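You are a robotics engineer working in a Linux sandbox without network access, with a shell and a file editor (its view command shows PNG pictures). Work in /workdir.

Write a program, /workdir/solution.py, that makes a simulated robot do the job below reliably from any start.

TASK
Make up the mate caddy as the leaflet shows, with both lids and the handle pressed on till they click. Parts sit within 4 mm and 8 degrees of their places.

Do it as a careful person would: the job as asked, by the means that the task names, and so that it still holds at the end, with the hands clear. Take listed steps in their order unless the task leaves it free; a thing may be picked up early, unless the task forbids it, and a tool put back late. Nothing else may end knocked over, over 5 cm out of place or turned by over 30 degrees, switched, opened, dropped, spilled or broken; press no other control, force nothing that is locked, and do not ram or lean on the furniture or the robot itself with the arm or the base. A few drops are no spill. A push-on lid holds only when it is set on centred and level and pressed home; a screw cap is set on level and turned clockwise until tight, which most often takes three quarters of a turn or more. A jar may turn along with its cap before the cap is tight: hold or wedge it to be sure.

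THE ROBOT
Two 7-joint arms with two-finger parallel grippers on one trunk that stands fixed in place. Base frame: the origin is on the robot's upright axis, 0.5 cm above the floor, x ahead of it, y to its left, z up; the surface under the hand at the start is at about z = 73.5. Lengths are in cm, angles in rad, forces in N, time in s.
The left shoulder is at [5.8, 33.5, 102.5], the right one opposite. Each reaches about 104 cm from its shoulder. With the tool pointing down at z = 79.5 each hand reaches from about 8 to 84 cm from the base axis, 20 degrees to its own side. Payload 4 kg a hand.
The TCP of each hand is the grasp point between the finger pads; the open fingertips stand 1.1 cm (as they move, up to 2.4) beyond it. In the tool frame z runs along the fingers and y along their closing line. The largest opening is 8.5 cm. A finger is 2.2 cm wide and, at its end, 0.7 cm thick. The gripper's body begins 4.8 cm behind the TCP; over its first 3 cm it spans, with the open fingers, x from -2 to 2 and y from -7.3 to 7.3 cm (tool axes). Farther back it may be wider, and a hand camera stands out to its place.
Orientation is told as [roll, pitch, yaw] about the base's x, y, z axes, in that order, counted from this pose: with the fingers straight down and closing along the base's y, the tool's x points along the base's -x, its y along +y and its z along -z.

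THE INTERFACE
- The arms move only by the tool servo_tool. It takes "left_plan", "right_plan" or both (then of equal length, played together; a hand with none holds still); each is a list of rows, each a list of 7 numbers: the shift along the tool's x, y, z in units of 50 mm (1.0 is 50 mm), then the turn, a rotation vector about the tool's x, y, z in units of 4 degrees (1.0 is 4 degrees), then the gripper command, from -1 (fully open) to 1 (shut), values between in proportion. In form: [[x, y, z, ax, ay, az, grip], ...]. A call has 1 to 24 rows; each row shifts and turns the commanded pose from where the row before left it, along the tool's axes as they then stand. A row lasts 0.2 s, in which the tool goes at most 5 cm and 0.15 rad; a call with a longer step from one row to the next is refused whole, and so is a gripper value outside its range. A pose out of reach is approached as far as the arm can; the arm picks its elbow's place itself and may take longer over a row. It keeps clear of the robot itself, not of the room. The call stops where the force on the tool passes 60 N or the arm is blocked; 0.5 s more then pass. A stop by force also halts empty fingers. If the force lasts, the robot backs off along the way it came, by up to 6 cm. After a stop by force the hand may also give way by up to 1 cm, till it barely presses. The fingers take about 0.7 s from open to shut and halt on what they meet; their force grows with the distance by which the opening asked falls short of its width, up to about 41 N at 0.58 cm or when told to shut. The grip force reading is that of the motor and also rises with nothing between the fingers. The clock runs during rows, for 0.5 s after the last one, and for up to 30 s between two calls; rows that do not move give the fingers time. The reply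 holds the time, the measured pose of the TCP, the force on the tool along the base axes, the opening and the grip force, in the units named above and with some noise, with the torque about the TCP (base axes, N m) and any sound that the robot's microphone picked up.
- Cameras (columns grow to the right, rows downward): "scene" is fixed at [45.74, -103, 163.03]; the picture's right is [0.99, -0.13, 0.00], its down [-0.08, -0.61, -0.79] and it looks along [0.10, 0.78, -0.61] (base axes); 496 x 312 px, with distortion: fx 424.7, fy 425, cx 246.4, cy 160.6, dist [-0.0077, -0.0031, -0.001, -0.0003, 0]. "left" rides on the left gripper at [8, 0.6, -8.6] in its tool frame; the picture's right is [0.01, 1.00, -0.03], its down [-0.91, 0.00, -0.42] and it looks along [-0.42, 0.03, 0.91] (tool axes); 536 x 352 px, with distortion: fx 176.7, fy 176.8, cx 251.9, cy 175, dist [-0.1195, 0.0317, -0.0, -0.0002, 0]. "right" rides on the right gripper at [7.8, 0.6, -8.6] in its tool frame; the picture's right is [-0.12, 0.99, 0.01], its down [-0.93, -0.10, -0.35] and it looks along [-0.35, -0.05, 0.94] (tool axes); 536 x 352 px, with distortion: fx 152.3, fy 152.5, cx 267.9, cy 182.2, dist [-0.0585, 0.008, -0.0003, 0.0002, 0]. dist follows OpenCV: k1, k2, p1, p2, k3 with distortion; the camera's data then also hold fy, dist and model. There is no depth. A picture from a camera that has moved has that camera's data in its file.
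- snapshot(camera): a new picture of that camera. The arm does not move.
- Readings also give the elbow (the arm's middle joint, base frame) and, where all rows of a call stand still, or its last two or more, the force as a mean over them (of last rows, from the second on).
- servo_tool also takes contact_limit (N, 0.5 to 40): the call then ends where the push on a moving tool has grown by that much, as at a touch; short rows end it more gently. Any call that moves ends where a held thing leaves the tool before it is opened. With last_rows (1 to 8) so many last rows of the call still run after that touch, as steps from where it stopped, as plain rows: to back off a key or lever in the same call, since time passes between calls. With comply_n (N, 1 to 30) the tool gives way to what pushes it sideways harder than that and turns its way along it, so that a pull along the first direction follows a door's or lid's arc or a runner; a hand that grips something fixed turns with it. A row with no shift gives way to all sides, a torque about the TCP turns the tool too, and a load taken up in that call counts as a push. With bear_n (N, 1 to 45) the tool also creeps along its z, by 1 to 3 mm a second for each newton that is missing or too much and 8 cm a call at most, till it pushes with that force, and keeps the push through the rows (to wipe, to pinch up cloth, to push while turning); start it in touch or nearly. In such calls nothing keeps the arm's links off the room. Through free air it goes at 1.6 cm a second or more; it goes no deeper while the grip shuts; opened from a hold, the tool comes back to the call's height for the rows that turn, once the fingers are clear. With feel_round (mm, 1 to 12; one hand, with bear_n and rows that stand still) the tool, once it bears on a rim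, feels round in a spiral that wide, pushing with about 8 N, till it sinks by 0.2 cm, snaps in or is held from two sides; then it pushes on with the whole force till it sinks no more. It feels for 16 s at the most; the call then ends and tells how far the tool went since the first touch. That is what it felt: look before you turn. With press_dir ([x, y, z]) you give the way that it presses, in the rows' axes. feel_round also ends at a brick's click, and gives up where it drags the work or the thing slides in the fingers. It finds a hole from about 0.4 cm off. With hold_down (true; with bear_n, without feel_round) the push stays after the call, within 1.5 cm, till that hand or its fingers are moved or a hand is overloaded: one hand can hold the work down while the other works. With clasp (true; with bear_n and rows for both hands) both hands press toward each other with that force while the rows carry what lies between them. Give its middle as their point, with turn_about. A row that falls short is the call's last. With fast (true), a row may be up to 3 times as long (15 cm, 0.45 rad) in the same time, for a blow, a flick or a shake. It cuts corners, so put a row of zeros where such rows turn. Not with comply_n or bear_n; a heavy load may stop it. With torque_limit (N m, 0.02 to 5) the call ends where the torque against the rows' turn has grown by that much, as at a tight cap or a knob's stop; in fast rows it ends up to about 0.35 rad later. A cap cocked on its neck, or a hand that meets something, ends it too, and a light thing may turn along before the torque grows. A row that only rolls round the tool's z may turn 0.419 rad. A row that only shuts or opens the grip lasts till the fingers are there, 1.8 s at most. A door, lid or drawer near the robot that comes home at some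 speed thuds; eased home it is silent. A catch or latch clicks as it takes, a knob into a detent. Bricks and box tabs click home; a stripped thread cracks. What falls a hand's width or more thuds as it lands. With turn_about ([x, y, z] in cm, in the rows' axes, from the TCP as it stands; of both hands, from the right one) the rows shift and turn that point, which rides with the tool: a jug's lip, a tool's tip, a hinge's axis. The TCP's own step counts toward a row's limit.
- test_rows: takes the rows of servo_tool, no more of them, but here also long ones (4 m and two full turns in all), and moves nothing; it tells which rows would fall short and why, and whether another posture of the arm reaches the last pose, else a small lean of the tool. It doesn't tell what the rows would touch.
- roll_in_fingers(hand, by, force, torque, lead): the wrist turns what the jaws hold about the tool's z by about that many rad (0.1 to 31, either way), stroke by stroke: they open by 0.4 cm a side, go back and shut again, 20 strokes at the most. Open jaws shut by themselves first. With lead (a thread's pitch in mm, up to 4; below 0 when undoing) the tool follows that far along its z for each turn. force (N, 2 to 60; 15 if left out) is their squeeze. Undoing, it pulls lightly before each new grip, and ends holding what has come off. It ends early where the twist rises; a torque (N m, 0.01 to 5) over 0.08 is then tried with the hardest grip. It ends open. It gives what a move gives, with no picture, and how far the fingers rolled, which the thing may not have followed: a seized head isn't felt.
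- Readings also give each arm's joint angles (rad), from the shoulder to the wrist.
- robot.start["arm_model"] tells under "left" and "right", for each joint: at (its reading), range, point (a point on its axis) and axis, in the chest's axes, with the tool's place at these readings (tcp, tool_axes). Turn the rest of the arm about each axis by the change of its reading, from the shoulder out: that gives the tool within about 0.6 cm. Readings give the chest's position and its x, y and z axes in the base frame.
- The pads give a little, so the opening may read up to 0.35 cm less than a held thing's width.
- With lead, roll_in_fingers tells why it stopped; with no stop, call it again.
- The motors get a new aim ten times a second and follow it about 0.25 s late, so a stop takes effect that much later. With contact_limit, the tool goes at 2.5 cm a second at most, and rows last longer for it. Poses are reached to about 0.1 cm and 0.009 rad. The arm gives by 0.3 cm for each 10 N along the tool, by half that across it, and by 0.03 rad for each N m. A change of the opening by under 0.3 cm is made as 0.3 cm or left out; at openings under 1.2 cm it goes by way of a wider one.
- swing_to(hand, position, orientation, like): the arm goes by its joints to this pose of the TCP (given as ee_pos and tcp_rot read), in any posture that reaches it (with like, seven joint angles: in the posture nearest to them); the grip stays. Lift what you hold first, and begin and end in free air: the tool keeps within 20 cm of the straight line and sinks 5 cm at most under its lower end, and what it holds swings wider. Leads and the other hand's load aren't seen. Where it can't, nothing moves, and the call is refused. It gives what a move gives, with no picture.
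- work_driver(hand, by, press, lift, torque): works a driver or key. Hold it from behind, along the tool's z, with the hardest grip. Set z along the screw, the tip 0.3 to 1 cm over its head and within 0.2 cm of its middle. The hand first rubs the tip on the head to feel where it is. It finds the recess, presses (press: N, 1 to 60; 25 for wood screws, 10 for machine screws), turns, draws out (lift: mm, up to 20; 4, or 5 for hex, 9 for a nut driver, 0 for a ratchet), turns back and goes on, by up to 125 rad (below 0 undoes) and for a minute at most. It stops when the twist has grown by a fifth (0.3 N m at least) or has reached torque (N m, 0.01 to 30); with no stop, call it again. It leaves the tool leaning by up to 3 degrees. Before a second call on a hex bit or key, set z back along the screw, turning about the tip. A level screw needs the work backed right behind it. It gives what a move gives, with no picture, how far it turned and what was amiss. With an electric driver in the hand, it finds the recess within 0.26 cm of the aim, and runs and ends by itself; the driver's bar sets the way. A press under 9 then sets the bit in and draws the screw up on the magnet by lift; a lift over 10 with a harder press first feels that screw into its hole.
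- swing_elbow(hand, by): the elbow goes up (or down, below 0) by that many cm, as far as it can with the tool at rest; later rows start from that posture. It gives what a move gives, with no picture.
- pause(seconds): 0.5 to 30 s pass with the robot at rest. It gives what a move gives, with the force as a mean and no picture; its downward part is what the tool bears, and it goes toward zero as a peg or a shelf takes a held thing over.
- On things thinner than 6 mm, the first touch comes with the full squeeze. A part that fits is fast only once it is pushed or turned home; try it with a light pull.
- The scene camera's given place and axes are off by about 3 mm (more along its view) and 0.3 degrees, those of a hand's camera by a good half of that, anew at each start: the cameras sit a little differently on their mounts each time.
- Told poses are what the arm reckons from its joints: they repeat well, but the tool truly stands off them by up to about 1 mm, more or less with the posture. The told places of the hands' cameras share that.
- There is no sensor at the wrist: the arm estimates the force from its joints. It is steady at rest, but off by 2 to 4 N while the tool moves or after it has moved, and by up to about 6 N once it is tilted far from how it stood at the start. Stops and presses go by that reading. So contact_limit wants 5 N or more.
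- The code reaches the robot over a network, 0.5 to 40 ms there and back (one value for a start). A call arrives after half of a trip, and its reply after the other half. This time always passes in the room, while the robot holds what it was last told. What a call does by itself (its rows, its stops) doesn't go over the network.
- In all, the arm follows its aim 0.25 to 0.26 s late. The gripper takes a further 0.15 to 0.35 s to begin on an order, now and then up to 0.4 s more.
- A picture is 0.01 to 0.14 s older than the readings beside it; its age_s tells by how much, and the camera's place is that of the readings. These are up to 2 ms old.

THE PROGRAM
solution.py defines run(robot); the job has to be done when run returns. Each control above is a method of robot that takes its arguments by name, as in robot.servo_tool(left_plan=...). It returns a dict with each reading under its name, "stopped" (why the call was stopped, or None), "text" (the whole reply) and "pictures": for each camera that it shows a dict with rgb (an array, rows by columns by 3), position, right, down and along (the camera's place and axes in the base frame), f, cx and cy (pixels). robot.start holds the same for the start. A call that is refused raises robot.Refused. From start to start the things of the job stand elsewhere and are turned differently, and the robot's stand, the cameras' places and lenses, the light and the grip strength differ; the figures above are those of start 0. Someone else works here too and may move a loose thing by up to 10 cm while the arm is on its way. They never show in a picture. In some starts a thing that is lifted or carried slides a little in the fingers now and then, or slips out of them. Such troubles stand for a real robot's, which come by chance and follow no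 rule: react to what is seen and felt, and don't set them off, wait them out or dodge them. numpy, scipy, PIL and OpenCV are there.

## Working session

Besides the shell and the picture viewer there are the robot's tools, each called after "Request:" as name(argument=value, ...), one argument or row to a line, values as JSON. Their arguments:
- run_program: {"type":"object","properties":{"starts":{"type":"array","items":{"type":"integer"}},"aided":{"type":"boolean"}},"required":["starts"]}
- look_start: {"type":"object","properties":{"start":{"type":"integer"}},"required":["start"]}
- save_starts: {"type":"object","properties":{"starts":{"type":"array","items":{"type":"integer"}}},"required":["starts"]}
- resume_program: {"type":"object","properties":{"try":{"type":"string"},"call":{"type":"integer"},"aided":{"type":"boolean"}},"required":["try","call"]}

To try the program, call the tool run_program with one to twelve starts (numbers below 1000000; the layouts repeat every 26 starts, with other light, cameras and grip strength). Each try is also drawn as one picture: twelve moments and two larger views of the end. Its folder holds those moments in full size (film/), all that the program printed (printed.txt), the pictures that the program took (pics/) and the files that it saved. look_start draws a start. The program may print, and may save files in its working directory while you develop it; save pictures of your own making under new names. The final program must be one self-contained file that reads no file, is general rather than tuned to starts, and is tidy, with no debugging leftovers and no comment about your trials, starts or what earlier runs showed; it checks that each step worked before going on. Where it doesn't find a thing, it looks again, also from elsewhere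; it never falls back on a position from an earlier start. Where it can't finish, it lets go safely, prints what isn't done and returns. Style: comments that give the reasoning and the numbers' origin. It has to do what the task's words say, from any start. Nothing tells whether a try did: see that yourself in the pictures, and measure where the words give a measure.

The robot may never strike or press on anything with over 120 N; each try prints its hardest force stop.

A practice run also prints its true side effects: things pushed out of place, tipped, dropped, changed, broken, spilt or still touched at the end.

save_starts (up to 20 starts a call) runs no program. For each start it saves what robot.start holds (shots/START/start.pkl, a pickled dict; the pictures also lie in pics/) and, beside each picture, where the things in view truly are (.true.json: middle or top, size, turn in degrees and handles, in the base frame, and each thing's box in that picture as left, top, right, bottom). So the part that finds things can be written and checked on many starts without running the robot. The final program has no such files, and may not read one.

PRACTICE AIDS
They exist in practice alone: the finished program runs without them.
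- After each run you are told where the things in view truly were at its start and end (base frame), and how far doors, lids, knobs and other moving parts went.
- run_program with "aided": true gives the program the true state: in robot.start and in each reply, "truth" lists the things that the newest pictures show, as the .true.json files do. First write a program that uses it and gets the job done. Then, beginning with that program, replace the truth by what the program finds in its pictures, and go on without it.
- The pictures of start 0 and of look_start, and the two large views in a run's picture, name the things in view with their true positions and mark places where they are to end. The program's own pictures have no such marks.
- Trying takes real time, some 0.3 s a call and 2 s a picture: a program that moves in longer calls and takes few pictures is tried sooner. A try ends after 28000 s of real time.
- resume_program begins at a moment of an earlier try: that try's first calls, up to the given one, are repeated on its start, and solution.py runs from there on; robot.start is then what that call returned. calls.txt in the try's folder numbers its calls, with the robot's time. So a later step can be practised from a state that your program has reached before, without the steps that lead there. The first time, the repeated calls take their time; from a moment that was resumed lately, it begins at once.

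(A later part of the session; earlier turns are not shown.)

```bash
cd /workdir/dev && cat src/c_then_scene.py
```

```text
# ----------------------------------------------------------------------------
# What is where
# ----------------------------------------------------------------------------

def things_of_the_job():
    """The plainest come first: what is found can't be taken for something else."""
    knob = Patch(WOOD, rod(0.8, 1.2, 2.8))
    return [Thing("yerba tin", TIN, Patch(GREEN, rod(2.6, 0, TIN_HEIGHT))),
            Thing("mate caddy box", BOX, Patch(DARK, BOX.solids[0]), Patch(DARK, rod(1.05, 0, 6, pose(TUBE)))),
            Thing("mate gourd", GOURD, Patch(DARK, rod(2.6, 0.5, 6.4))),
            Thing("parts board", BOARD, Patch(PALE, BOARD.solids[0])),
            Thing("leaflet", LEAFLET, Patch(WHITE, LEAFLET.solids[0]),  # and its last two pictures
                  Patch(DARK, Block((-3, 3), (0, 0.3), (1.2, 4.2), SHEET)),
                  Patch(PALE, Block((8.5, 18), (0, 0.3), (2.2, 6), SHEET))),
            Thing("well plate", PLATE, Patch(PALE, PLATE.solids[0])),
            Thing("sugar tin", TIN, Patch(WHITE, rod(2.6, TIN_HEIGHT - 0.5, TIN_HEIGHT + 0.1)),  # its mouth;
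                  Patch(WHITE, rod(2.6, 0, TIN_HEIGHT))),  # its wall often takes on the table's colour
            Thing("yerba tin lid", LID, Patch(GREEN, rod(2.7, PLUG, 1.1)), knob),
            Thing("sugar tin lid", LID, Patch(WHITE, rod(2.7, PLUG, 1.1)), knob),
            Thing("caddy handle", HANDLE, Patch(WOOD, HANDLE.solids[2]),
                  *(Patch(ODD, leg) for leg in HANDLE.solids[:2])),
            Thing("bombilla", BOMBILLA, Patch(AMBER, rod(0.62, 9.5, 12)), Patch(ODD, rod(0.4, 0, 15.5)))]


class Census:
    """For a grid of points over the table, in what share of the pictures each
    is seen with each tint. Only where a thing really is do the pictures agree."""

    PITCH = 0.5

    def __init__(self, scene, views, known, middle=(72, -8), radius=76):
        self.table, self.levels = scene.table, {}
        self.views = [(view, view.tints.copy()) for view in views]
        ticks = np.arange(-radius, radius, self.PITCH)
        self.grid = np.stack(np.meshgrid(ticks[np.abs(ticks) < 52] + middle[0], ticks + middle[1], 0, indexing="ij"),
                             -1)[:, :, 0]
        self.off_table = scene.inside_edge(self.grid) < -2
        for (view, tints), thing in itertools.product(self.views, known):
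            for patch in thing.patches:  # these tints are accounted for
                px, seen = view.project(apply(thing.pose, patch.skin * thing.scale))
                if seen.any():
                    cv2.fillConvexPoly(tints[patch.tint], cv2.convexHull(np.rint(px[seen]).astype(np.int32)), 0)

    def level(self, k):
        if k not in self.levels:
            total, count = np.zeros((TABLE + 1, *self.grid.shape[:2]), np.float32), np.float32(0.7)
            points = self.grid + (self.table + k * self.PITCH) * UP
            for view, tints in self.views:
                px, seen = view.project(points)
                u, v = np.rint(px[seen]).astype(int).T
                total[:, seen] += tints[:, v, u]
                count = count + seen
            self.levels[k] = total / count
        return self.levels[k]

    def table_edges(self):
        """The table's outline, as the lines that bound it."""
        plain = cv2.morphologyEx((self.level(0)[TABLE] > 0.5).astype(np.uint8), cv2.MORPH_OPEN, np.ones((7, 7)))
        _, labels, stats, _ = cv2.connectedComponentsWithStats(plain)
        return ConvexHull(self.grid[labels == 1 + stats[1:, cv2.CC_STAT_AREA].argmax(), :2]).equations

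    def propose(self, thing, stances, count, possible=lambda thing, at: True):
        """The likeliest poses, a few at each of several places, with their scores:
        the tint within each patch less that beside it. All but the first patch
        may be hidden. A stance is an attitude and a height above the table."""
        rim = int((length(thing.shape.high - thing.shape.middle) * thing.scale + 2) / self.PITCH)
        nx, ny = self.grid.shape[:2]

        @cache
        def layer(k, tint, solid):
            return np.pad(np.where(self.off_table & solid, -1, self.level(k)[tint]), rim, "edge")

        def mean(points, tint, solid):
            cells = np.rint(points / self.PITCH).astype(int) + (rim, rim, 0)
            return sum(layer(k, tint, solid)[i:i + nx, j:j + ny] for i, j, k in cells.tolist()) / len(cells)

        peaks = []
        for axes, height in stances:
            at = thing.placed(axes, height * UP)
            score = 1
            for patch in thing.patches:
                beside = patch.air[np.abs(patch.outward @ axes[2]) < 0.5]
                contrast = mean(apply(at, patch.solid * thing.scale), patch.tint, True) - mean(
                    apply(at, beside * thing.scale), patch.tint, False)
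                score = score * np.maximum(contrast, 0.01 if patch is thing.patches[0] else 0.06)
            score = score ** (1 / len(thing.patches))
            for _ in range(max(2, count // 8, count // len(stances))):
                i, j = np.unravel_index(score.argmax(), score.shape)
                peaks.append((float(score[i, j]), shifted(at, self.grid[i, j] + self.table * UP)))
                score[max(i - 4, 0):i + 5, max(j - 4, 0):j + 5] = 0
        chosen = []
        for score, at in sorted(peaks, key=lambda peak: -peak[0]):
            if len(chosen) == count or score < max(0.03, 0.3 * chosen[0][0] if chosen else 0):
                break
            near = [other for _, other in chosen if length(apply(at - other, thing.patches[0].solid.mean(0))) < 4]
            if len(near) < 6 and all(thing.apart(at, other) > 0.7 + 0.04 * rim for other in near) and possible(thing, at):
                chosen.append((score, at))
        return chosen


START_HEIGHTS = {PLATE: (0.5, 1.5), HANDLE: (BOARD_HEIGHT,), BOMBILLA: (BOARD_HEIGHT,)}
LEVEL = 1e-4  # rad; the doubt about the tilt of what stands flat
SEEN = 0.1  # a true pose has a support of 0.15 to 0.6, a chance one seldom this much
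FOUND = 0.15  # what a pose needs that wasn't expected,
PLAIN = 0.25  # and if it was only seen in passing
SURE = 0.37  # more than a pose gets that fits only in part


class Scene:
    def __init__(self, link, arms):
        self.link, self.arms = link, arms
        # The task gives 3 mm and 0.3 degrees for the scene camera, a good half for the others.
        self.cameras = {"scene": Camera(0.4, 0.006), "left": Camera(0.17, 0.003), "right": Camera(0.17, 0.003)}
        self.things = {thing.name: thing for thing in things_of_the_job()}
        self.box, self.plate, self.leaflet = (self.things[name] for name in ("mate caddy box", "well plate", "leaflet"))
        self.rest = Thing("ribbed rest", Shape([rod(11, 0, 1.9)], spacing=3))  # lies somewhere under the plate
        self.holders = []
        self.table = 73.8  # a first guess, good to about 1 cm
        self.edges = np.zeros((1, 3))

    def known(self, *but):
        things = (*self.things.values(), self.rest, *self.holders)
        return [thing for thing in things if thing.pose is not None and thing not in but]

    def missing(self):
        return [thing for thing in self.things.values() if thing.pose is None]

    def inside_edge(self, points):
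        """How far points lie within the table's outline."""
        return -(points[..., :2] @ self.edges[:, :2].T + self.edges[:, 2]).max(-1)

    def picture(self, camera):
        picture = self.link.robot.snapshot(camera=camera)["pictures"][camera]
        return View(self.cameras[camera], picture, np.vstack([arm.balls() for arm in self.arms]), self.table)

    def cargo(self, thing):
        return [other for other in self.known() if other.seated and thing is self.box]

    def others(self, thing, at):
        """The other things as they would stand with this one in that pose."""
        others = []
        for other in self.known(thing, self.rest):
            others.append(copy.copy(other))
            if other in self.cargo(thing):
                others[-1].pose = at @ inverse(thing.pose) @ other.pose
        return others

    def fit(self, thing, views, belief, slack=0.3, restarts=0):
        blockers = [thing, *self.others(thing, belief.pose)]
        return max(fit(thing, views, belief, start, slack, blockers) for start in [None, *belief.draws(restarts)])

    def sight(self, thing, views, *how):
        """A fit that counts only as far as the thing's tints are there too, since
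        wood grain and shadows offer many edges. The leaflet offers all the tints
        as well, so against it they prove nothing."""
        seen = self.fit(thing, views, *how)
        blockers = self.others(thing, seen.pose)
        backdrop = [other for other in blockers if other.shape is LEAFLET]
        for patch in thing.patches:
            points, tints = apply(seen.pose, patch.solid * seen.scale), []
            for view in views:
                tint = sample(view.tints[patch.tint], view.project(points)[0][None])[0]
                tints.extend((tint * view.sees(3 * points - 2 * view.eye, backdrop))[view.sees(points, blockers)])
            tints = np.sort(tints)[len(tints) // 2:]  # from some sides the thing hides the patch itself
            if len(tints) > 2:
                seen.support *= ramp(tints.sum() / (len(tints) + 2), 0.03, 0.35)
            elif patch is thing.patches[0]:
                return Sighting(0.0, seen.pose, seen.scale, 0)
        return seen

    def lettering(self, tin, at, views):
        """How much the colour comes and goes along the upper part of a tin's wall,
        less that in the lower part. The name is printed near the mouth."""
        outward, band = circle(1, 0.15)[0][:, None, None], np.arange(4.9, 7, 0.25)
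        points = apply(at[None], (2.6 * outward + np.array([band, TIN_HEIGHT - band])[..., None] * UP) * tin.scale)
        total = 0.0
        for view in views:
            facing = (unit(view.eye - points) * (outward @ at[:3, :3].T)).sum(-1) > 0.4
            shown = (view.sees(points, self.others(tin, at)) & facing).all((1, 2))
            colours = np.log(sample(view.rgb, view.project(points)[0].reshape(1, -1, 2)) + 30).reshape(points.shape)
            ripple = length(np.diff(colours, axis=2)).sum(2) - length(colours[:, :, -1] - colours[:, :, 0])
            total += ripple[shown].sum(0) @ (1, -1)
        return total

    def overlaps(self, thing, at):
        """Whether it would be where something else is, or under the leaflet. On the flat things it may lie."""
        points, above = apply(at, thing.shape.points * thing.scale), thing.middle(at) + np.arange(30)[:, None] * UP
        if self.box.pose is not None and points[:, 2].min() < self.table - 0.9:
            return True
        return any(np.mean(other.distance(points) < (0.1 if other.shape in TOPPLED else -0.25)) > 0.3
                   or (other is self.leaflet and other.distance(above).min() < 1)
                   for other in self.known(thing, self.rest, *self.cargo(thing)))

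    def could_rest(self, thing, at):
        """Whether it could stay in that pose: squarely on the table, leaning on
        something, or on top of something other than the steep leaflet."""
        low = thing.bottom(at) < self.table + 0.5
        if low and min(abs(lean(at) - a) for a in (0, np.pi, lean(TOPPLED.get(thing.shape, np.eye(3))))) < 0.15:
            return not self.overlaps(thing, at)
        gaps = [other.distance(thing.skin(at)).min() for other in self.known(thing) if low or other.shape is not LEAFLET]
        return min(gaps) < 0.8 and not self.overlaps(thing, at)

    def choose(self, thing, views, proposals, belief):
        """The best of the proposed poses, by tints and edges together."""
        slack = 1.5 if thing.shape is LEAFLET else 0.7
        found = [(score, self.sight(thing, views, belief(at), slack)) for score, at in proposals]
        found = [(score * seen.support, seen) for score, seen in found if not self.overlaps(thing, seen.pose)]
        if not found:
            return Sighting(0.0, thing.pose, thing.scale, 0)
        best = max(found)[1]
        return best.or_better(self.sight(thing, views, belief(best.pose), slack / 2, 4))

    def take_stock(self, views, least):
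        """Find what isn't known yet, with at least that support. It all stands
        upright: the plate on its rest, the handle and the bombilla on the board,
        the leaflet facing the robot. The first thing found tells the table's
        height and the set's scale."""
        if not self.known():
            self.edges = Census(self, views, []).table_edges()
        board = self.things["parts board"]
        for thing in self.missing():
            first = not self.known()
            yaws = [0] if thing.round else range(-130, -50, 4) if thing.shape is LEAFLET else range(0, 360, 4)
            heights = (-1, 0, 1) if first else START_HEIGHTS.get(thing.shape, (0,))
            stances = [(turn(UP * yaw * DEG), height) for yaw in yaws for height in heights]
            if first or thing.shape is LEAFLET:
                belief = partial(Belief, shift=(0.6, 0.6, 0.6 if first else 0.15), angle=(LEVEL, LEVEL, 0.05), scale=0.05)
            elif thing is self.plate:  # it may have slid off one rib
                belief = partial(Belief, shift=0.6, angle=0.06)
            else:
                belief = partial(self.resting, doubt=0.6)
            proposals = Census(self, views, self.known()).propose(thing, stances, 16)
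            if thing.shape in HOLDERS and board.pose is not None:
                proposals += Census(self, views, self.known(), board.middle(), 9).propose(thing, stances, 8)
            seen = self.choose(thing, views, proposals, belief)
            if seen.support > least:
                thing.pose, thing.scale = seen.pose, seen.scale
                if len(self.known()) <= 3:
                    self.calibrate(views)
                if thing is self.plate:
                    self.rest.pose = pose((*thing.pose[:2, 3], self.table))
                if thing.shape in HOLDERS:
                    self.holders.append(Thing("holder", HOLDERS[thing.shape]))
                    self.holders[-1].pose, self.holders[-1].scale = thing.pose, thing.scale

    def calibrate(self, views):
        """Gauge the cameras by the things whose edges are sharp and well known."""
        things = [thing for thing in self.known() if thing.shape in (BOX, PLATE, TIN, LID, GOURD, HANDLE)]
        if things:
            take_aim(things, next(view for view in views if view.camera is self.cameras["scene"]))
            calibrate(things, views)
            self.table = (self.box if self.box in things else things[0]).pose[2, 3]
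            for thing in self.things.values():
                if thing.shape is not LEAFLET:
                    thing.scale = things[0].scale
            for thing in self.known(self.rest, *self.holders, *things):
                thing.pose = self.fit(thing, views, self.resting(thing.pose)).pose

    def check_ends(self, thing, views):
        """The box and the plate look much the same either way round: compare both ways."""
        thing.pose = max(self.fit(thing, views, self.resting(at)) for at in either_way(thing.pose)).pose

    def resting(self, at, doubt=0.3):
        """The belief about a thing at rest: what stands level stays so, and most
        likely on the table or the board."""
        tilt = LEVEL if lean(at) < 0.002 else 0.015
        for floor in (self.table, self.table + BOARD_HEIGHT * self.box.scale):
            if tilt == LEVEL and abs(at[2, 3] - floor) < 0.3:
                return Belief(shifted(at, (floor - at[2, 3]) * UP), (doubt, doubt, 0.04), (tilt, tilt, doubt / 10))
        return Belief(at, (doubt, doubt, doubt / 3), (tilt, tilt, doubt / 10))

    def move(self, thing, to):
        for other in self.cargo(thing):
            other.pose = to @ inverse(thing.pose) @ other.pose
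        thing.pose = to

    def seek(self, thing, views, spot, radius, stances, belief, count=5):
        """The best sighting within that radius of a spot. Each group of stances has
        its own proposals, since tints hardly tell one attitude from another. What has
        been put into the box hides much of it, but shows where it is. The gourd is
        as dark as the box, so it is simply tried in its well, at all slants."""
        census = Census(self, views, self.known(thing, *self.cargo(thing)), spot, radius)
        proposals = [p for group in stances(thing) for p in census.propose(thing, group, count, self.could_rest)]
        proposals += [(score, at @ inverse(lead.pose) @ thing.pose) for lead in self.cargo(thing)[:2]
                      for score, at in census.propose(lead, self.pushed(lead)[0], 5)]
        if thing.shape is GOURD and stances == self.fallen:
            mouth = apply(self.box.pose, np.array([WELLS[2][0], 0, WALL - 0.3]) * thing.scale)
            proposals += [(0.3, pose(mouth, axes) @ pose(-2.9 * thing.scale * UP))
                          for slant in (0.3, 0.7, 1.1) for axes in turn(circle(slant, 0.4)[0])]
        return self.choose(thing, views, proposals, belief)

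    def pushed(self, thing):
        """The one group of stances that it may have after a push."""
        heights = {round(thing.bottom(thing.pose) - self.table, 1)}
        if min(heights) > 0.5 and thing.shape not in HOLDERS:  # it may have left what it stood on
            heights.add(0.0)
        yaws = [0] if thing.round and lean(thing.pose) < 0.3 else sorted(range(-25, 26, 5), key=abs)
        return [[(turn(UP * yaw * DEG) @ thing.pose[:3, :3], height) for yaw in yaws for height in heights]]

    @staticmethod
    def fallen(thing):
        """The groups of stances that it may have after a fall: for each tilt, with
        its lowest point on the table, or on the board, the box or the tins."""
        groups = []
        for axes in TUMBLES[thing.shape]:
            pace = 360 if thing.round and abs(axes[2, 2]) > 0.99 else 20 if thing.shape in (TIN, GOURD, LID) else 6
            groups += [[(turn(UP * yaw * DEG) @ axes, height) for yaw in range(0, 360, pace) for height in heights]
                       for heights in ([0], [BOARD_HEIGHT, 2.8, LEDGE + 0.9, FLOOR + TIN_HEIGHT - 0.3])]
        return groups

    def track(self, thing, views, closely=True):
        """Keep up with a thing that someone may have pushed. False if it should
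        show but doesn't. Most things still fit in part after a small push, so a
        close watch always looks for a better fit round about. The thin bombilla
        doesn't, and its steel is faint, so it gets the benefit of the doubt."""
        seen = self.sight(thing, views, self.resting(thing.pose))
        if thing.shape is BOMBILLA:
            unmoved = self.fit(thing, views, self.resting(thing.pose, 0.03), 0.1)
            unmoved.support += SEEN / 3
            seen = unmoved.or_better(seen)
        shows = seen.count > 60
        if (closely and thing.shape is not BOMBILLA) or (shows and seen.support < SEEN):
            rival = self.seek(thing, views, thing.middle(), 14, self.pushed, partial(self.resting, doubt=0.6))
            if rival.beats(seen) and rival.support > (FOUND if closely else PLAIN):
                seen = rival
        if seen.support > SEEN and (closely or thing.apart(seen.pose, thing.pose) > 2):
            self.move(thing, seen.pose)
        return seen.support > SEEN or not shows

    def review(self, views, focus):
        """Track the one thing closely, and see that the others still stand where they did."""
        for thing in self.known(focus, self.rest, self.leaflet, *(arm.load for arm in self.arms)):
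            if thing.patches and not thing.seated:
                self.track(thing, views, False)
        return self.track(focus, views)

    def recover(self, thing, views, spot, radius):
        """Find a thing that may have fallen. Whether it was seen."""
        stances, belief = self.fallen, partial(Belief, shift=0.6, angle=0.12)
        if thing is self.box:
            stances, belief = self.pushed, partial(self.resting, doubt=0.6)
        fresh = [view.less(self.known(thing, self.rest, *self.cargo(thing))) for view in views]
        seen = self.sight(thing, fresh, self.resting(thing.pose))
        seen = seen.or_better(self.sight(thing, fresh, belief(thing.pose), 0.5, 6))
        for reach in (10, radius):  # most likely it lies close by
            seen = seen.or_better(self.seek(thing, fresh, spot, reach, stances, belief, 9))
            if seen.support > SURE:
                break
        if thing.round:  # its sides fit just as well if it is slid along them
            seen = max(seen, *(self.sight(thing, fresh, belief(seen.pose @ pose(k * UP))) for k in range(-3, 4)))
        if thing.shape is TIN and self.lettering(thing, seen.pose, views) < -1:
            seen.pose = seen.pose @ pose(TIN_HEIGHT * thing.scale * UP, turn(EX * np.pi))
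        if seen.support > FOUND:
            self.move(thing, seen.pose)
            if thing is self.plate:
                self.check_ends(thing, views)
        return seen.support > FOUND

    def inspect(self, part, views):
        """Refit a part that sits in the box; only the bombilla is free to lean
        there. Whether it was seen."""
        middle, tilt = pose(part.middle()), 0.03 if part.shape is BOMBILLA else 0.002
        upright = middle @ pose(axes=tilting(part.pose[:3, 2], UP)) @ inverse(middle) @ part.pose
        seen = self.fit(part, views, Belief(upright, (0.2, 0.2, 0.05), (tilt, tilt, 0.01), middle), 0.15)
        seen = seen.or_better(self.fit(part, views, Belief(part.pose, 0.3, 0.03, middle), 0.3, 6))
        if seen.support > SEEN:
            part.pose = seen.pose
        return seen.support > SEEN

    def inspect_load(self, arm, views):
        """See how the part sits in the fingers: as it did, or has it slid? Along
        the closing line it can't. Whether it was seen."""
        part, pinch_point = arm.load, arm.tool @ pose(1.2 * UP)
        seen = self.fit(part, views, Belief(part.pose, (0.15, 0.06, 0.12), 0.02, pinch_point), 0.15)
        slid = self.fit(part, views, Belief(part.pose, (0.8, 0.08, 0.8), (0.05, 0.1, 0.05), pinch_point), 0.5, 12)
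        seen = seen.or_better(slid)
        if seen.support > SEEN:
            part.pose, arm.hold = seen.pose, inverse(arm.tool) @ seen.pose
        return seen.support > SEEN

    def clings(self, part, arm, views):
        """Whether a part that was let go has come along on a finger."""
        left, carried = (self.fit(part, views, Belief(at, 0.5, 0.05), 0.5, 4) for at in (part.pose, arm.tool @ arm.hold))
        return carried.beats(left) and carried.support > FOUND
```

```bash
cd /workdir/dev && cat src/d_arm.py src/e_plan.py
```

```text
# ----------------------------------------------------------------------------
# The arms
# ----------------------------------------------------------------------------

FULL_OPENING = 8.53
TOOL_DOWN = np.diag([-1.0, 1.0, -1.0])  # the tool's axes at roll = pitch = yaw = 0
CAMERA_AT = np.array([8.0, 0.0, -8.5])  # in the tool's axes, as is
GAZE = unit([-0.2, 0, 1])  # the middle of what it sees past the fingers


class Setback(Exception):
    """A try at a step has failed, and the step is to be begun afresh."""

    def __init__(self, why, lost=True):
        super().__init__(why)
        self.lost = lost  # whether the part has to be looked for again


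def fingertip(opening):
    """How far the tips stand beyond the TCP. They swing on links of 5.7 cm,
    from 1.1 cm when open to 2.4 cm when shut."""
    return 2.4 - 5.7 + np.sqrt(5.7 ** 2 - (opening / 2 - 0.6) ** 2)


def hand_balls(opening):
    """The hand as balls (x, y, z, radius) in the tool's axes."""
    tip, pad = fingertip(opening), opening / 2
    finger = [(x, pad + 0.4, tip - 0.4 - 0.6 * k, 0.4) for x in (-0.7, 0, 0.7) for k in range(6)]
    finger += [(0, pad + 0.75, tip - 2.2, 0.7), (0, pad + 0.95, tip - 3.4, 0.9)]
    for x in (-0.8, 0.8):
        finger += [(*p, 1.1) for p in np.linspace((x, pad + 1.1, tip - 5.0), (x, 1.3, -8.0), 4)]
    finger += [(*p, 1.5) for p in np.linspace((0, pad + 2.2, tip - 5.6), (0, 5.2 + 0.1 * pad, -8.5), 4)]
    body = [(x, y, -5.8, 1.1) for x in (-1.2, 1.2) for y in (-1.5, 0, 1.5)]
    body += [(0, 0, -8, 2.6), (0, 0, -10.8, 4.2)] + [(0, 0, z, 4.9) for z in range(-15, -32, -4)]
    fittings = [(9.2, 0, -11.0, 2.6), (6, 0, -13, 2.2), (-5, 0, -12.5, 3.2), (6.5, 3, -18, 3), (6.5, -3, -18, 3)]
    finger = np.array(finger)
    return np.vstack([finger, finger * (1, -1, 1, 1), body, fittings])


def placed_balls(m, balls):
    return np.c_[apply(m, balls[:, :3]), balls[:, 3]]


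def tool_axes(yaw, pitch=0.0):
    """Tool down, pitched about its closing line, then turned about the vertical."""
    return turn(UP * yaw) @ turn(EY * pitch) @ TOOL_DOWN


def line(start, end, pace, turn_pace=0.1):
    """Poses from start (left out) to end, at most pace cm apart."""
    step = offset(end, start)
    n = int(max(1, np.ceil(length(step[:3]) / pace), np.ceil(length(step[3:]) / turn_pace)))
    return [nudged(start, step * k / n) for k in range(1, n + 1)]


class Link:
    """The robot and its latest readings, shared by both arms."""

    def __init__(self, robot):
        self.robot, self.readings = robot, robot.start

    def call(self, control, **arguments):
        self.readings = getattr(self.robot, control)(**arguments)
        return self.readings


class Arm:
    def __init__(self, link, side):
        self.link, self.side = link, side
        start = link.robot.start
        model = start["arm_model"][side]
        joints = np.array(model["point"])
        self.shoulder = np.r_[joints[0, :2], joints[1, 2]] + start["chest position"]
        self.upper, self.fore = length(joints[3] - joints[1]), length(joints[5] - joints[3])
        self.hand = length(model["tcp"] - joints[5])
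        self.reach = self.upper + self.fore - 1.5  # leaves the elbow bent by 0.4 rad
        self.mirror = np.sign(self.shoulder[1])  # the right arm's rolling joints count the other way
        self.home = pose(self.shoulder + (17, 32 * self.mirror, -1), tool_axes(np.pi))  # out to the side
        self.aim = self.tool  # the commanded pose, from which rows count
        self.asked = FULL_OPENING
        self.load = None  # the thing in the fingers,
        self.hold = None  # and its pose in the tool's axes
        self.heard = ""
        self.snags = []  # where the hand was when the arm met something in the room

    def reading(self, name):
        return np.array(self.link.readings[f"{self.side}_{name}"], float)

    @property
    def tool(self):
        return pose(self.reading("ee_pos"),
                    Rotation.from_euler("xyz", self.reading("tcp_rot")).as_matrix() @ TOOL_DOWN)

    @property
    def opening(self):
        return float(self.reading("grip_width"))

    @property
    def twisted(self):
        """Whether rows have begun to work the elbow round to the side of the shoulder."""
        return abs(self.reading("joint angles")[2]) > 0.8

    def balls(self):
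        """The whole arm as it stands."""
        tool, elbow = self.tool, self.reading("elbow")
        joints = [tool[:3, 3] - self.hand * tool[:3, 2], elbow, self.shoulder, self.shoulder - 28 * UP]
        links = np.vstack([np.linspace(a, b, 9) for a, b in zip(joints, joints[1:])])
        return np.vstack([placed_balls(tool, hand_balls(self.opening)), np.c_[links, np.full(len(links), 5.8)]])

    def posture(self, tools):
        """Joint angles and elbow for tool poses, with the elbow at its highest:
        so the links stay far above the table."""
        y, z = tools[..., :3, 1], tools[..., :3, 2]
        wrist = tools[..., :3, 3] - self.hand * z - self.shoulder
        span, out = length(wrist), unit(wrist * (1, 1, 0))
        bend = np.arccos(np.clip((span ** 2 - self.upper ** 2 - self.fore ** 2)
                                 / (2 * self.upper * self.fore), -1, 1))
        lift = (np.arccos(wrist[..., 2] / span)
                - np.arctan2(self.fore * np.sin(bend), self.upper + self.fore * np.cos(bend)))
        upper, fore = (np.sin(a)[..., None] * out + np.cos(a)[..., None] * UP for a in (lift, lift + bend))
        elbow_axis, wrist_axis = np.cross(UP, out), unit(np.cross(fore, z))

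        def roll(a, b, about):
            return self.mirror * np.arctan2((np.cross(a, b) * about).sum(-1), (a * b).sum(-1))

        angles = [roll(out, EX, UP), lift, 0 * lift, bend, roll(elbow_axis, wrist_axis, fore),
                  np.arccos(np.clip((fore * z).sum(-1), -1, 1)), roll(-wrist_axis, y, z)]
        return np.stack(angles, -1), self.shoulder + self.upper * upper

    def perches(self, start, end):
        """Poses like home, high and near the shoulder, with the first and the last
        joint going from as they are for one pose to as they are for the other."""
        angles = self.posture(np.array([self.home, start, end]))[0]
        angles[:, 0] = np.minimum(angles[:, 0], 0.75)  # farther in, the hand would come near the trunk
        home, first, last = angles
        about = pose(self.shoulder)
        return [about @ pose(axes=turn(UP * self.mirror * (home - q)[0])) @ inverse(about) @ self.home
                @ pose(axes=turn(UP * self.mirror * (q - home)[6]))
                for q in np.linspace(first, last, 2 + int(abs(last - first)[0] / 1.2))]

    def strain(self, tools):
        """0 for an easy pose, growing towards the trunk, the joints' limits, a straight shoulder,
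        elbow or wrist, the other hand's home or a snag, and infinite just short of them."""
        q = np.moveaxis(self.posture(tools)[0], -1, 0)
        wrist = tools[..., :2, 3] - self.hand * tools[..., :2, 2]
        room = np.min([length(wrist - spot) for spot in (self.home[:2, 3] * (1, -1), *self.snags)], 0)
        total = 0.0
        for value, easy, limit in ((q[0], 1.0, 1.3), (q[1], 0.15, -0.03), (q[3], 0.65, 0.38), (q[3], 2.2, 2.45),
                                   (abs(q[4]), 1.6, 2.6), (q[5], 0.6, 0.3), (q[5], 1.8, 1.98), (abs(q[6]), 2.2, 2.9),
                                   (room, 32, 21)):
            share = np.maximum((value - easy) / (limit - easy), 0)
            total = total + np.where(share > 1, np.inf, share ** 2)
        return total

    def drawn_in(self, tools):
        """The poses, each moved level towards the shoulder till it is in reach."""
        wrist = tools[..., :3, 3] - self.hand * tools[..., :3, 2] - self.shoulder
        level = wrist * (1, 1, 0)
        most = np.sqrt(np.maximum(self.reach ** 2 - wrist[..., 2] ** 2, 1))
        return shifted(tools, -unit(level) * np.maximum(length(level) - most, 0)[..., None])

    def moved(self, reply):
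        """Book-keeping after any motion. The joints' play puts the tool up to
        1 mm and 0.009 rad off its aim, now this way, now that, so a small
        difference is believed only by half."""
        self.heard += reply["text"].lower()
        if "something outside" in reply["text"]:
            self.snags.append(self.tool[:2, 3])
        miss = offset(self.tool, self.aim)
        small = length(miss[:3]) < 0.3 and length(miss[3:]) < 0.02
        self.aim = nudged(self.aim, miss * (0.5 if small else 1.0))
        if self.load:
            self.load.pose = self.tool @ self.hold
        return length(miss[:3]) < 1.0 and length(miss[3:]) < 0.06

    def follow(self, poses, **options):
        """Go through the poses, a row for each. False if stopped or short."""
        for first in range(0, len(poses), 24):
            chain = [self.aim, *poses[first:first + 24]]
            steps = [inverse(a) @ b for a, b in zip(chain, chain[1:])]
            grip = float(np.clip(1 - 2 * self.asked / FULL_OPENING, -1, 1))
            rows = [np.r_[s[:3, 3] / 5, turn_vector(s[:3, :3]) / (4 * DEG), grip].tolist() for s in steps]
            reply = self.link.call("servo_tool", **{self.side + "_plan": rows}, **options)
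            self.aim = chain[-1]
            if reply["stopped"]:  # the aim then lies on the way, as far as the tool got
                way = [p for a, b in zip(chain, chain[1:]) for p in line(a, b, 0.05, 0.01)]
                self.aim = min(way, key=lambda p, at=self.tool: np.abs(p - at).sum())
            if not self.moved(reply) or reply["stopped"]:
                return False
        return True

    def go(self, tool, pace=1.5, **options):
        return self.follow(line(self.aim, tool, pace), **options)

    def settle(self, tool, points=((0, 0, 2),), within=0.08):
        """Go to a pose and trim till the given points of the tool are there."""
        for _ in range(4):
            self.go(tool, 1.0)
            if length(apply(self.tool, points) - apply(tool, points)).max() < within:
                break

    def set_opening(self, opening):
        self.asked = min(max(opening, 0.0), FULL_OPENING)
        self.follow([self.aim])

    def swing(self, tool):
        """Go by the joints, into the elbow-up posture; only high above the table."""
        try:
            reply = self.link.call(
                "swing_to", hand=self.side, position=tool[:3, 3].tolist(), like=self.posture(tool)[0].tolist(),
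                orientation=Rotation.from_matrix(tool[:3, :3] @ TOOL_DOWN).as_euler("xyz").tolist())
        except self.link.robot.Refused:
            self.go(tool, 4.0)
        else:
            self.aim = tool
            self.moved(reply)

    def raise_elbow(self):
        """Rows let the elbow drift; put it back where the plans expect it."""
        if self.posture(self.tool)[1][2] - self.reading("elbow")[2] > 2.5:
            with suppress(self.link.robot.Refused):
                self.moved(self.link.call("swing_elbow", hand=self.side, by=20))


# ----------------------------------------------------------------------------
# Planning: grasps, ways and viewpoints
# ----------------------------------------------------------------------------

@dataclass
class Grasp:
    tool: np.ndarray  # the tool's pose in the part's axes
    width: float
    cost: float
    kind: tuple  # grasps of one kind differ only by a symmetry of the part
    firm: bool = True  # False: good for carrying it, not for fitting it


@dataclass
class Plan:
    arm: Arm
    grasp: Grasp
    goal: np.ndarray  # the pose in which the part is to be set down
    cost: float
    final: bool  # False: only put down on the table, to be taken anew


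@dataclass
class Stage:
    """A pose in which a part can be left."""
    pose: np.ndarray
    costs: np.ndarray  # of each grasp there, for each arm
    onward: float  # the cost of getting it from there to its seat


PITCHES = np.array([0, 10, -10, 20, -20, 30, -30, 40, -40, 50, -50, 62, -62]) * DEG


def pinch(centre, depth, width, yaw, pitch):
    """The tool's pose for a pinch at `centre`. The pads' lowest corner lies
    `depth` lower, and their level section through the centre is centred on it."""
    slope = max(np.tan(abs(pitch)), 1e-6)
    outer = min(depth * slope, 2.5)
    inner = max(-depth / slope, outer - 2.2 / np.cos(pitch))
    side = -np.sign(pitch) or 1.0  # the lowest corner's side, along the tool's x
    corner = centre + turn(UP * yaw) @ (side * (outer + inner) / 2, 0, -depth)
    axes = tool_axes(yaw, pitch)
    return pose(corner - axes @ (1.1 * side, 0, fingertip(width)), axes)


def pitch_cost(pitch):
    return (pitch / (22 * DEG)) ** 2


def round_grasps(scale, toppled, holds, lying_holds, wall=None):
    """Pinches across the axis. A hold is the height, the depth and the width of
    one. A toppled part is taken aslant: by the first hold from its top end, so that
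    the hand still clears the table once it has stood the part up; by the others
    from its bottom end, which only serves to move it. So does a pinch on its wall
    (radius and width), for when it has rolled up against something."""
    grasps = []
    for rank, (height, depth, width) in enumerate(np.array(holds) * scale):
        grasps += [(pinch(height * UP, depth, width, 0, pitch), width, 2 * rank + pitch_cost(pitch), True)
                   for pitch in PITCHES]
    lying = pose(axes=ON_SIDE.T)
    for pitch, yaw in itertools.product(np.array([0, 20, 30, 40, 50]) * DEG, (0, np.pi) if toppled else ()):
        for end, (height, depth, width) in zip((1, -1, -1), np.array(lying_holds) * scale):
            grasps.append((lying @ pinch(height * EX, depth, width, yaw, end * pitch * np.cos(yaw)), width, 1, end > 0))
        for side in (1, -1) if wall and pitch > 35 * DEG else ():
            rim, width = np.array([TIN_HEIGHT - 0.1, side * wall[0], 0]) * scale, wall[1] * scale
            grasps.append((lying @ pinch(rim, 1.5 * scale, width, yaw, pitch * np.cos(yaw)), width, 25, False))
    spins = [pose(axes=turn(UP * k * 15 * DEG)) for k in range(24)]
    return [Grasp(spin @ tool, width, cost, (kind,), firm)
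            for kind, (tool, width, cost, firm) in enumerate(grasps) for spin in spins]


def plate_grasps(scale, toppled):
    """The plate is too wide for the jaws, and fingers on its rim would foul the
    box, so it is pinched by a web between two wells: for choice the one nearer
    its middle, with the tips as far through as there is room below. Beside the
    middle well it can be taken as well, but only to be moved."""
    grasps = []
    for (xa, ra), (xb, rb), handicap in zip(WELLS, WELLS[1:], (2.0, 0.8)):
        x, width = (xa + ra + xb - rb) / 2 * scale, (xb - rb - xa - ra) * scale
        for pitch, yaw in itertools.product(PITCHES[:9], (np.pi / 2, -np.pi / 2)):
            for depth, cost in ((0.55 + 0.9 * abs(np.sin(pitch)), pitch_cost(pitch) - 1),
                                (0.45, 1.4 * pitch_cost(pitch) - 0.8), (0.22 * scale, 3 * pitch_cost(pitch))):
                grasps.append(Grasp(pinch(np.array([x, 0, 0.3 * scale]), depth, width, yaw, pitch), width,
< truncated lines 308-394 >
...alls and anything."""
        points = apply(tools, balls[:, :3])
        gaps = points[..., 2] - self.scene.table if table else np.full(points.shape[:2], np.inf)
        for thing in self.scene.known():
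            if thing not in skip:
                gaps = np.minimum(gaps, thing.distance(points, 8.0))
        return (gaps - balls[:, 3]).min(1)

    def gap_to_arm(self, arm, tools, other):
        """The least gap between an arm in these poses and the other as it stands."""
        wrists, elbows = backed(tools, arm.hand)[:, :3, 3], arm.posture(tools)[1]
        links = np.vstack([np.linspace(a, b, 6).reshape(-1, 3) for a, b in ((wrists, elbows), (elbows, arm.shoulder))])
        balls = self.moving_balls(arm)
        tree = cKDTree(other.balls()[:, :3])
        return min((tree.query(apply(tools, balls[:, :3]))[0] - balls[:, 3]).min(),
                   tree.query(links)[0].min() - 5.8) - 5.8

    @staticmethod
    def moving_balls(arm):
        balls = hand_balls(arm.opening)
        if arm.load:
            skin = arm.load.skin(arm.hold)
            balls = np.vstack([balls, np.c_[skin, np.full(len(skin), 0.1)]])
        return balls

    def place(self, part):
        """Where the leaflet wants it."""
        return self.scene.box.pose @ pose(STEPS[part.name].seat * part.scale)

    def seat(self, part):
        """Where it will go in: the part that takes it has some play of its own."""
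        step, place = STEPS[part.name], self.place(part)
        if not step.guide:
            return place
        mouth = apply(self.scene.things[step.guide].pose, (step.seat - STEPS[step.guide].seat) * part.scale)
        return shifted(place, (mouth - place[:3, 3]) * (1, 1, 0))

    def free_spots(self, part, attitude, count):
        """Poses in which it could be put down, well clear of the rest and near
        the middle of what the hands reach: that many for each of its turns."""
        spots = np.mgrid[36:76:3.0, -42:43:3.0, 0:1].reshape(3, -1).T
        chosen = []
        for yaw in range(0, 1 if part.round and attitude[2, 2] > 0.9 else 360, 45):
            at = part.placed(turn(UP * yaw * DEG) @ attitude, self.scene.table * UP)
            points = part.skin(at) + spots[:, None]
            gaps = np.min([thing.distance(points, 8.0) for thing in self.scene.known(part)]
                          + [self.scene.inside_edge(points) - 3], (0, 2))
            costs = np.where(gaps > 2.5, 0.1 * length(spots - (50, 0, 0)) - np.minimum(gaps, 9), np.inf)
            for _ in range(count):
                if np.isfinite(costs.min()):
                    chosen.append(shifted(at, spots[costs.argmin()]))
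                    costs[length(spots - spots[costs.argmin()]) < 10] = np.inf
        return chosen

    def lift(self, arm):
        """How far the load has to go straight up to come free."""
        rises = np.arange(LIFT, 9, 0.5)
        points = apply(arm.load.pose, arm.load.shape.points * arm.load.scale) + rises[:, None, None] * UP
        gaps = np.min([thing.distance(points) for thing in self.scene.known(arm.load)], (0, 2))
        return rises[np.minimum(gaps, 1.0).argmax()]

    def grasp_costs(self, arm, part, grasps, at, rise, spare):
        """The cost of each grasp on the part in pose `at`: infinite unless the
        hand can get there, back away and raise the part."""
        step = STEPS[part.name]
        tools = at @ np.array([g.tool for g in grasps])
        stations = [tools, backed(tools, step.stand_off / 2), backed(tools, step.stand_off)]
        costs = np.max([arm.strain(t) for t in (*stations, shifted(tools, rise * UP))], 0)
        costs += 0.3 * pitch_cost(np.pi - lean(tools))
        widths = np.array([g.width for g in grasps])
        for width in np.unique(widths[np.isfinite(costs)]):
            rows = (widths == width) & np.isfinite(costs)
            balls = hand_balls(min(width + spare, FULL_OPENING))
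            gap = np.min([self.clearance(t[rows], balls, [part, self.scene.rest], False) for t in stations], 0)
            shut = hand_balls(width)
            heights = apply(tools[rows], shut[:, :3])[..., 2] - shut[:, 3] - self.scene.table
            low = (heights < np.where(shut[:, 3] > 0.5, 0.5, -0.05)).any(1)  # only the tips may graze the table
            costs[rows] += np.where(low | (gap < 0.05), np.inf, 2.5 * np.maximum(1.2 - gap, 0) ** 2)
            if part.shape is PLATE and length((at - self.scene.rest.pose)[:2, 3]) < 6:
                costs[rows] += 4 * (heights.min(1) < SPINE_HEIGHT)
        return costs

    def transfer(self, grasps, at, takes, stage):
        """The best plan from pose `at` to a stage, given each arm's costs of taking
        the part. It may be put down in any pose that its symmetry makes the same.
        Where it is only put on the table, an awkward grasp matters less."""
        tools = np.array([g.tool for g in grasps])
        kinds = {}
        for k, grasp in enumerate(grasps):
            kinds.setdefault(grasp.kind, []).append(k)
        kinds = np.array(list(kinds.values()))
        first, second = kinds[:, :, None], kinds[:, None, :]
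        before, after = (np.array([arm.posture(m @ tools)[0][:, 6] for arm in self.arms]) for m in (at, stage.pose))
        costs = ((takes + [g.cost for g in grasps])[:, first] + stage.costs[:, second]
                 + 0.15 * np.abs(before[:, first] - after[:, second]))
        side, kind, i, j = np.unravel_index(costs.argmin(), costs.shape)
        final = stage.onward == 0
        return Plan(self.arms[side], grasps[kinds[kind, i]],
                    stage.pose @ tools[kinds[kind, j]] @ inverse(tools[kinds[kind, i]]),
                    costs.min() * (1 if final else 0.5) + stage.onward, final)

    def plan(self, part, failed=()):
        """The next move that gets a part to its seat. Where no one grasp serves
        well at both ends, it is first stood on a free patch of table; a toppled
        part may even have to be laid down another way round before that."""
        step, toppled = STEPS[part.name], lean(part.pose) > 1 and part.shape in TOPPLED
        if toppled and part.round:  # count its turn about its axis from where it touches the table
            axis = part.pose[:3, 2]
            level = unit(np.cross(UP, axis))
            part.pose = pose(part.pose[:3, 3], np.c_[np.cross(level, axis), level, axis])
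        grasps = step.grasps(part.scale, toppled)

        def costs(at, rise=LIFT, spare=step.spare):
            return np.array([self.grasp_costs(arm, part, grasps, at, rise, spare) for arm in self.arms])

        def cheapest(at, takes, stages):
            plans = [self.transfer(grasps, at, takes, stage) for stage in stages]
            return min(plans, key=lambda plan: plan.cost)

        takes = costs(part.pose)
        for tried in failed:
            takes[self.arms.index(tried.arm)] += [1.5 * (g.kind == tried.grasp.kind) for g in grasps]
        seat = self.seat(part)
        puts = np.where([g.firm for g in grasps], costs(seat, step.entry * part.scale + HOVER, 1.0), np.inf)
        stages = [Stage(seat, puts, 0.0)]
        detour = {BOMBILLA: 30.0, HANDLE: 9.0}.get(part.shape, 3.0)  # these two topple easily
        attitudes = [(np.eye(3), 6 if part.round else 3)]
        if toppled:
            attitudes += [(ASLANT, 2)] * (part.shape is LID) + [(TOPPLED[part.shape], 2)]
        for attitude, count in attitudes:
            if cheapest(part.pose, takes, stages).cost < 1.7 * detour:
                break
            spots = [(spot, costs(spot)) for spot in self.free_spots(part, attitude, count)]
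            stages += [Stage(spot, there, cheapest(spot, there, stages).cost + detour) for spot, there in spots]
            detour = 3.0
        best = cheapest(part.pose, takes, stages)
        if np.isinf(best.cost):
            raise Setback("no hand can get at it")
        return best

    def can_put(self, arm, tool):
        """Whether the hand itself has room and reach in that pose."""
        return (self.clearance(tool[None], hand_balls(arm.opening), [arm.load, self.scene.rest])[0] > -0.25
                and length((arm.drawn_in(tool) - tool)[:3, 3]) < 0.5)

    def refuge(self, arm):
        """A free spot at which the hand could put down what it holds, as it holds it."""
        part = arm.load
        attitude = TOPPLED.get(part.shape) if part.shape is BOMBILLA or lean(part.pose) > 1 else None
        spots = self.free_spots(part, np.eye(3) if attitude is None else attitude, 3)
        spins = range(0, 360, 30 if part.round else 180)
        grasps = [Grasp(pose(axes=turn(UP * spin * DEG)) @ inverse(arm.hold), arm.opening, 0, ()) for spin in spins]
        options = [(cost, spot @ grasp.tool @ arm.hold) for spot in spots
                   for grasp, cost in zip(grasps, self.grasp_costs(arm, part, grasps, spot, LIFT, 1.0))]
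        cost, spot = min(options, key=lambda option: option[0], default=(np.inf, None))
        return spot if np.isfinite(cost) else None

    def sweep(self, arm, start, end, bow):
        """Poses from start to end on a level way, bowed sideways by `bow` cm,
        turning the way round that the last joint allows."""
        def headed(m):
            tilt = tilting(-UP, m[:3, 2])
            x = tilt.T @ m[:3, 0]
            return np.arctan2(x[1], x[0]), turn_vector(tilt)

        (yaw_a, tilt_a), (yaw_b, tilt_b) = headed(start), headed(end)
        qa, qb = arm.posture(start)[0], arm.posture(end)[0]
        by_joints = -arm.mirror * (qb[6] - qa[6] + qb[0] - qa[0] + 0.5 * (qb[4] - qa[4]))
        spin = by_joints + (yaw_b - yaw_a - by_joints + np.pi) % (2 * np.pi) - np.pi
        rest = turn_vector(turn(-UP * spin) @ end[:3, :3] @ start[:3, :3].T)
        chord = (end - start)[:3, 3] * (1, 1, 0)
        aside = np.cross(UP, unit(chord + 1e-6 * EY))
        n = int(max(2, (length(chord) + 2 * abs(bow)) / 2.5, (abs(spin) + length(rest)) / 0.12)) + 1
        poses = []
        for u in np.linspace(0, 1, n + 1):
            if arm.load:  # the load stays upright
                axes = turn(UP * spin * u) @ turn(rest * u) @ start[:3, :3]
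            else:
                axes = turn(tilt_a + (tilt_b - tilt_a) * u) @ turn(UP * spin * u) @ turn(-tilt_a) @ start[:3, :3]
            poses.append(pose(start[:3, 3] + chord * u + aside * bow * np.sin(np.pi * u), axes))
        return np.array(poses)

    def way(self, arm, end, bow):
        """The cheapest heights along one sweep: a shortest path through a grid
        of stations by heights. A load stays low as long as it can, so that it
        would land on its base; an empty hand travels above everything."""
        start = arm.aim
        sweep = self.sweep(arm, start, end, bow)
        low, high = sorted([start[2, 3], end[2, 3]])
        heights = np.r_[np.linspace(low, high, int((high - low) / 2) + 2),
                        np.arange(high + 2, max(self.scene.table + 42, high + 3), 2.0)]
        grid = np.repeat(sweep[:, None], len(heights), 1)
        grid[..., 2, 3] = heights
        grid = arm.drawn_in(grid).reshape(-1, 4, 4)
        index = np.arange(len(grid)).reshape(len(sweep), -1)
        first = index[0, np.abs(heights - start[2, 3]).argmin()]
        last = index[-1, np.abs(heights - end[2, 3]).argmin()]
        balls = self.moving_balls(arm)
        gap = self.clearance(grid, balls, [arm.load], False)
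        above = (apply(grid, balls[:, :3])[..., 2] - balls[:, 3]).min(1) - self.scene.table
        gap = np.minimum(gap, above + 1.5)
        costs = 1 + np.minimum(arm.strain(grid), 300) + 3 * np.maximum(3 - gap, 0) ** 2
        costs[index[1:]] += BLOCKED * (gap[index[1:]] < 0.5)  # straight up is always a way out
        costs += 1.5 * np.maximum(above - LIFT, 0) if arm.load else 0.1 * np.maximum(20 - above, 0)
        costs[[first, last]] = 1
        pairs = [(index[:, :-1], index[:, 1:]), (index[:, 1:], index[:, :-1]), (index[:-1], index[1:])]
        if not arm.load:
            pairs += [(index[:-1, :-1], index[1:, 1:]), (index[:-1, 1:], index[1:, :-1])]
        a, b = (np.concatenate([pair[k].ravel() for pair in pairs]) for k in (0, 1))
        weights = costs[b] * (1 + 0.1 * length(grid[a, :3, 3] - grid[b, :3, 3]))
        total, before = dijkstra(csr_matrix((weights, (a, b)), (len(grid),) * 2), indices=first,
                                 return_predecessors=True)
        nodes = [last]
        while before[nodes[-1]] != first:
            nodes.append(before[nodes[-1]])
        return total[last], [*grid[nodes[:0:-1]], end]

    def route(self, arm, end):
        """A pose for each row. A load goes round things for choice, and at 6 cm/s."""
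        cost, nodes = self.way(arm, end, 0)
        if arm.load or cost > BLOCKED:
            ways = [self.way(arm, end, side * bow) for bow in (5, 10, 16, 25) for side in (1, -1)]
            cost, nodes = min([(cost, nodes), *ways], key=lambda way: way[0])
        if cost > BLOCKED:
            raise Setback("there is no clear way")
        paces = (1.3, 0.08) if arm.load else (4.8, 0.145)
        return [p for a, b in zip([arm.aim] + nodes, nodes) for p in line(a, b, *paces)]

    def viewpoint(self, arm, target, distance, taken, other):
        """An easy pose from which the hand's camera has a clear view of a point,
        from another side than the views taken. With `other`, that arm stays
        where it is."""
        tilts = [np.zeros(3)] + [t for angle in (14, 28, 42, 56) for t in circle(angle * DEG, 18 * DEG)[0]]
        axes = (turn(tilts)[:, None] @ np.array([tool_axes(k * 30 * DEG) for k in range(12)])).reshape(-1, 3, 3)
        tools = np.tile(np.eye(4), (len(axes), 1, 1))
        tools[:, :3, :3], tools[:, :3, 3] = axes, target - axes @ (CAMERA_AT + distance * GAZE)
        costs = arm.strain(tools) + 0.15 * pitch_cost(np.pi - lean(tools))
        costs += 0.05 * np.abs(arm.posture(tools)[0][:, 6] - arm.posture(arm.aim)[0][6])
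        for view in taken:
            angle = np.arccos(np.clip(axes @ GAZE @ unit(target - view.eye), -1, 1))
            costs += 4 * np.maximum(1 - angle / (40 * DEG), 0)
            costs += 0.6 * np.maximum(axes[:, :, 1] @ view.pose[:3, 0], 0) ** 2
        balls = hand_balls(FULL_OPENING)
        rows = np.argsort(costs)[:min(300, np.isfinite(costs).sum())]
        sight = np.c_[CAMERA_AT + np.linspace(3, distance - 5, 12)[:, None] * GAZE, np.zeros(12)]
        costs[rows] += 3 * (self.clearance(tools[rows], sight) < 0.8)
        if other:
            body = other.balls()
            gaps = length(apply(tools[rows], sight[:, :3])[:, :, None] - body[:, :3]) - body[:, 3]
            costs[rows] += 5 * (gaps.min((1, 2)) < 0.5)
        for tool in tools[rows[np.argsort(costs[rows])]]:
            if self.clearance(tool[None], balls)[0] > 3.5 and not (other and self.gap_to_arm(arm, tool[None], other) < 2):
                return tool
        raise Setback("there is no place to look from")
```

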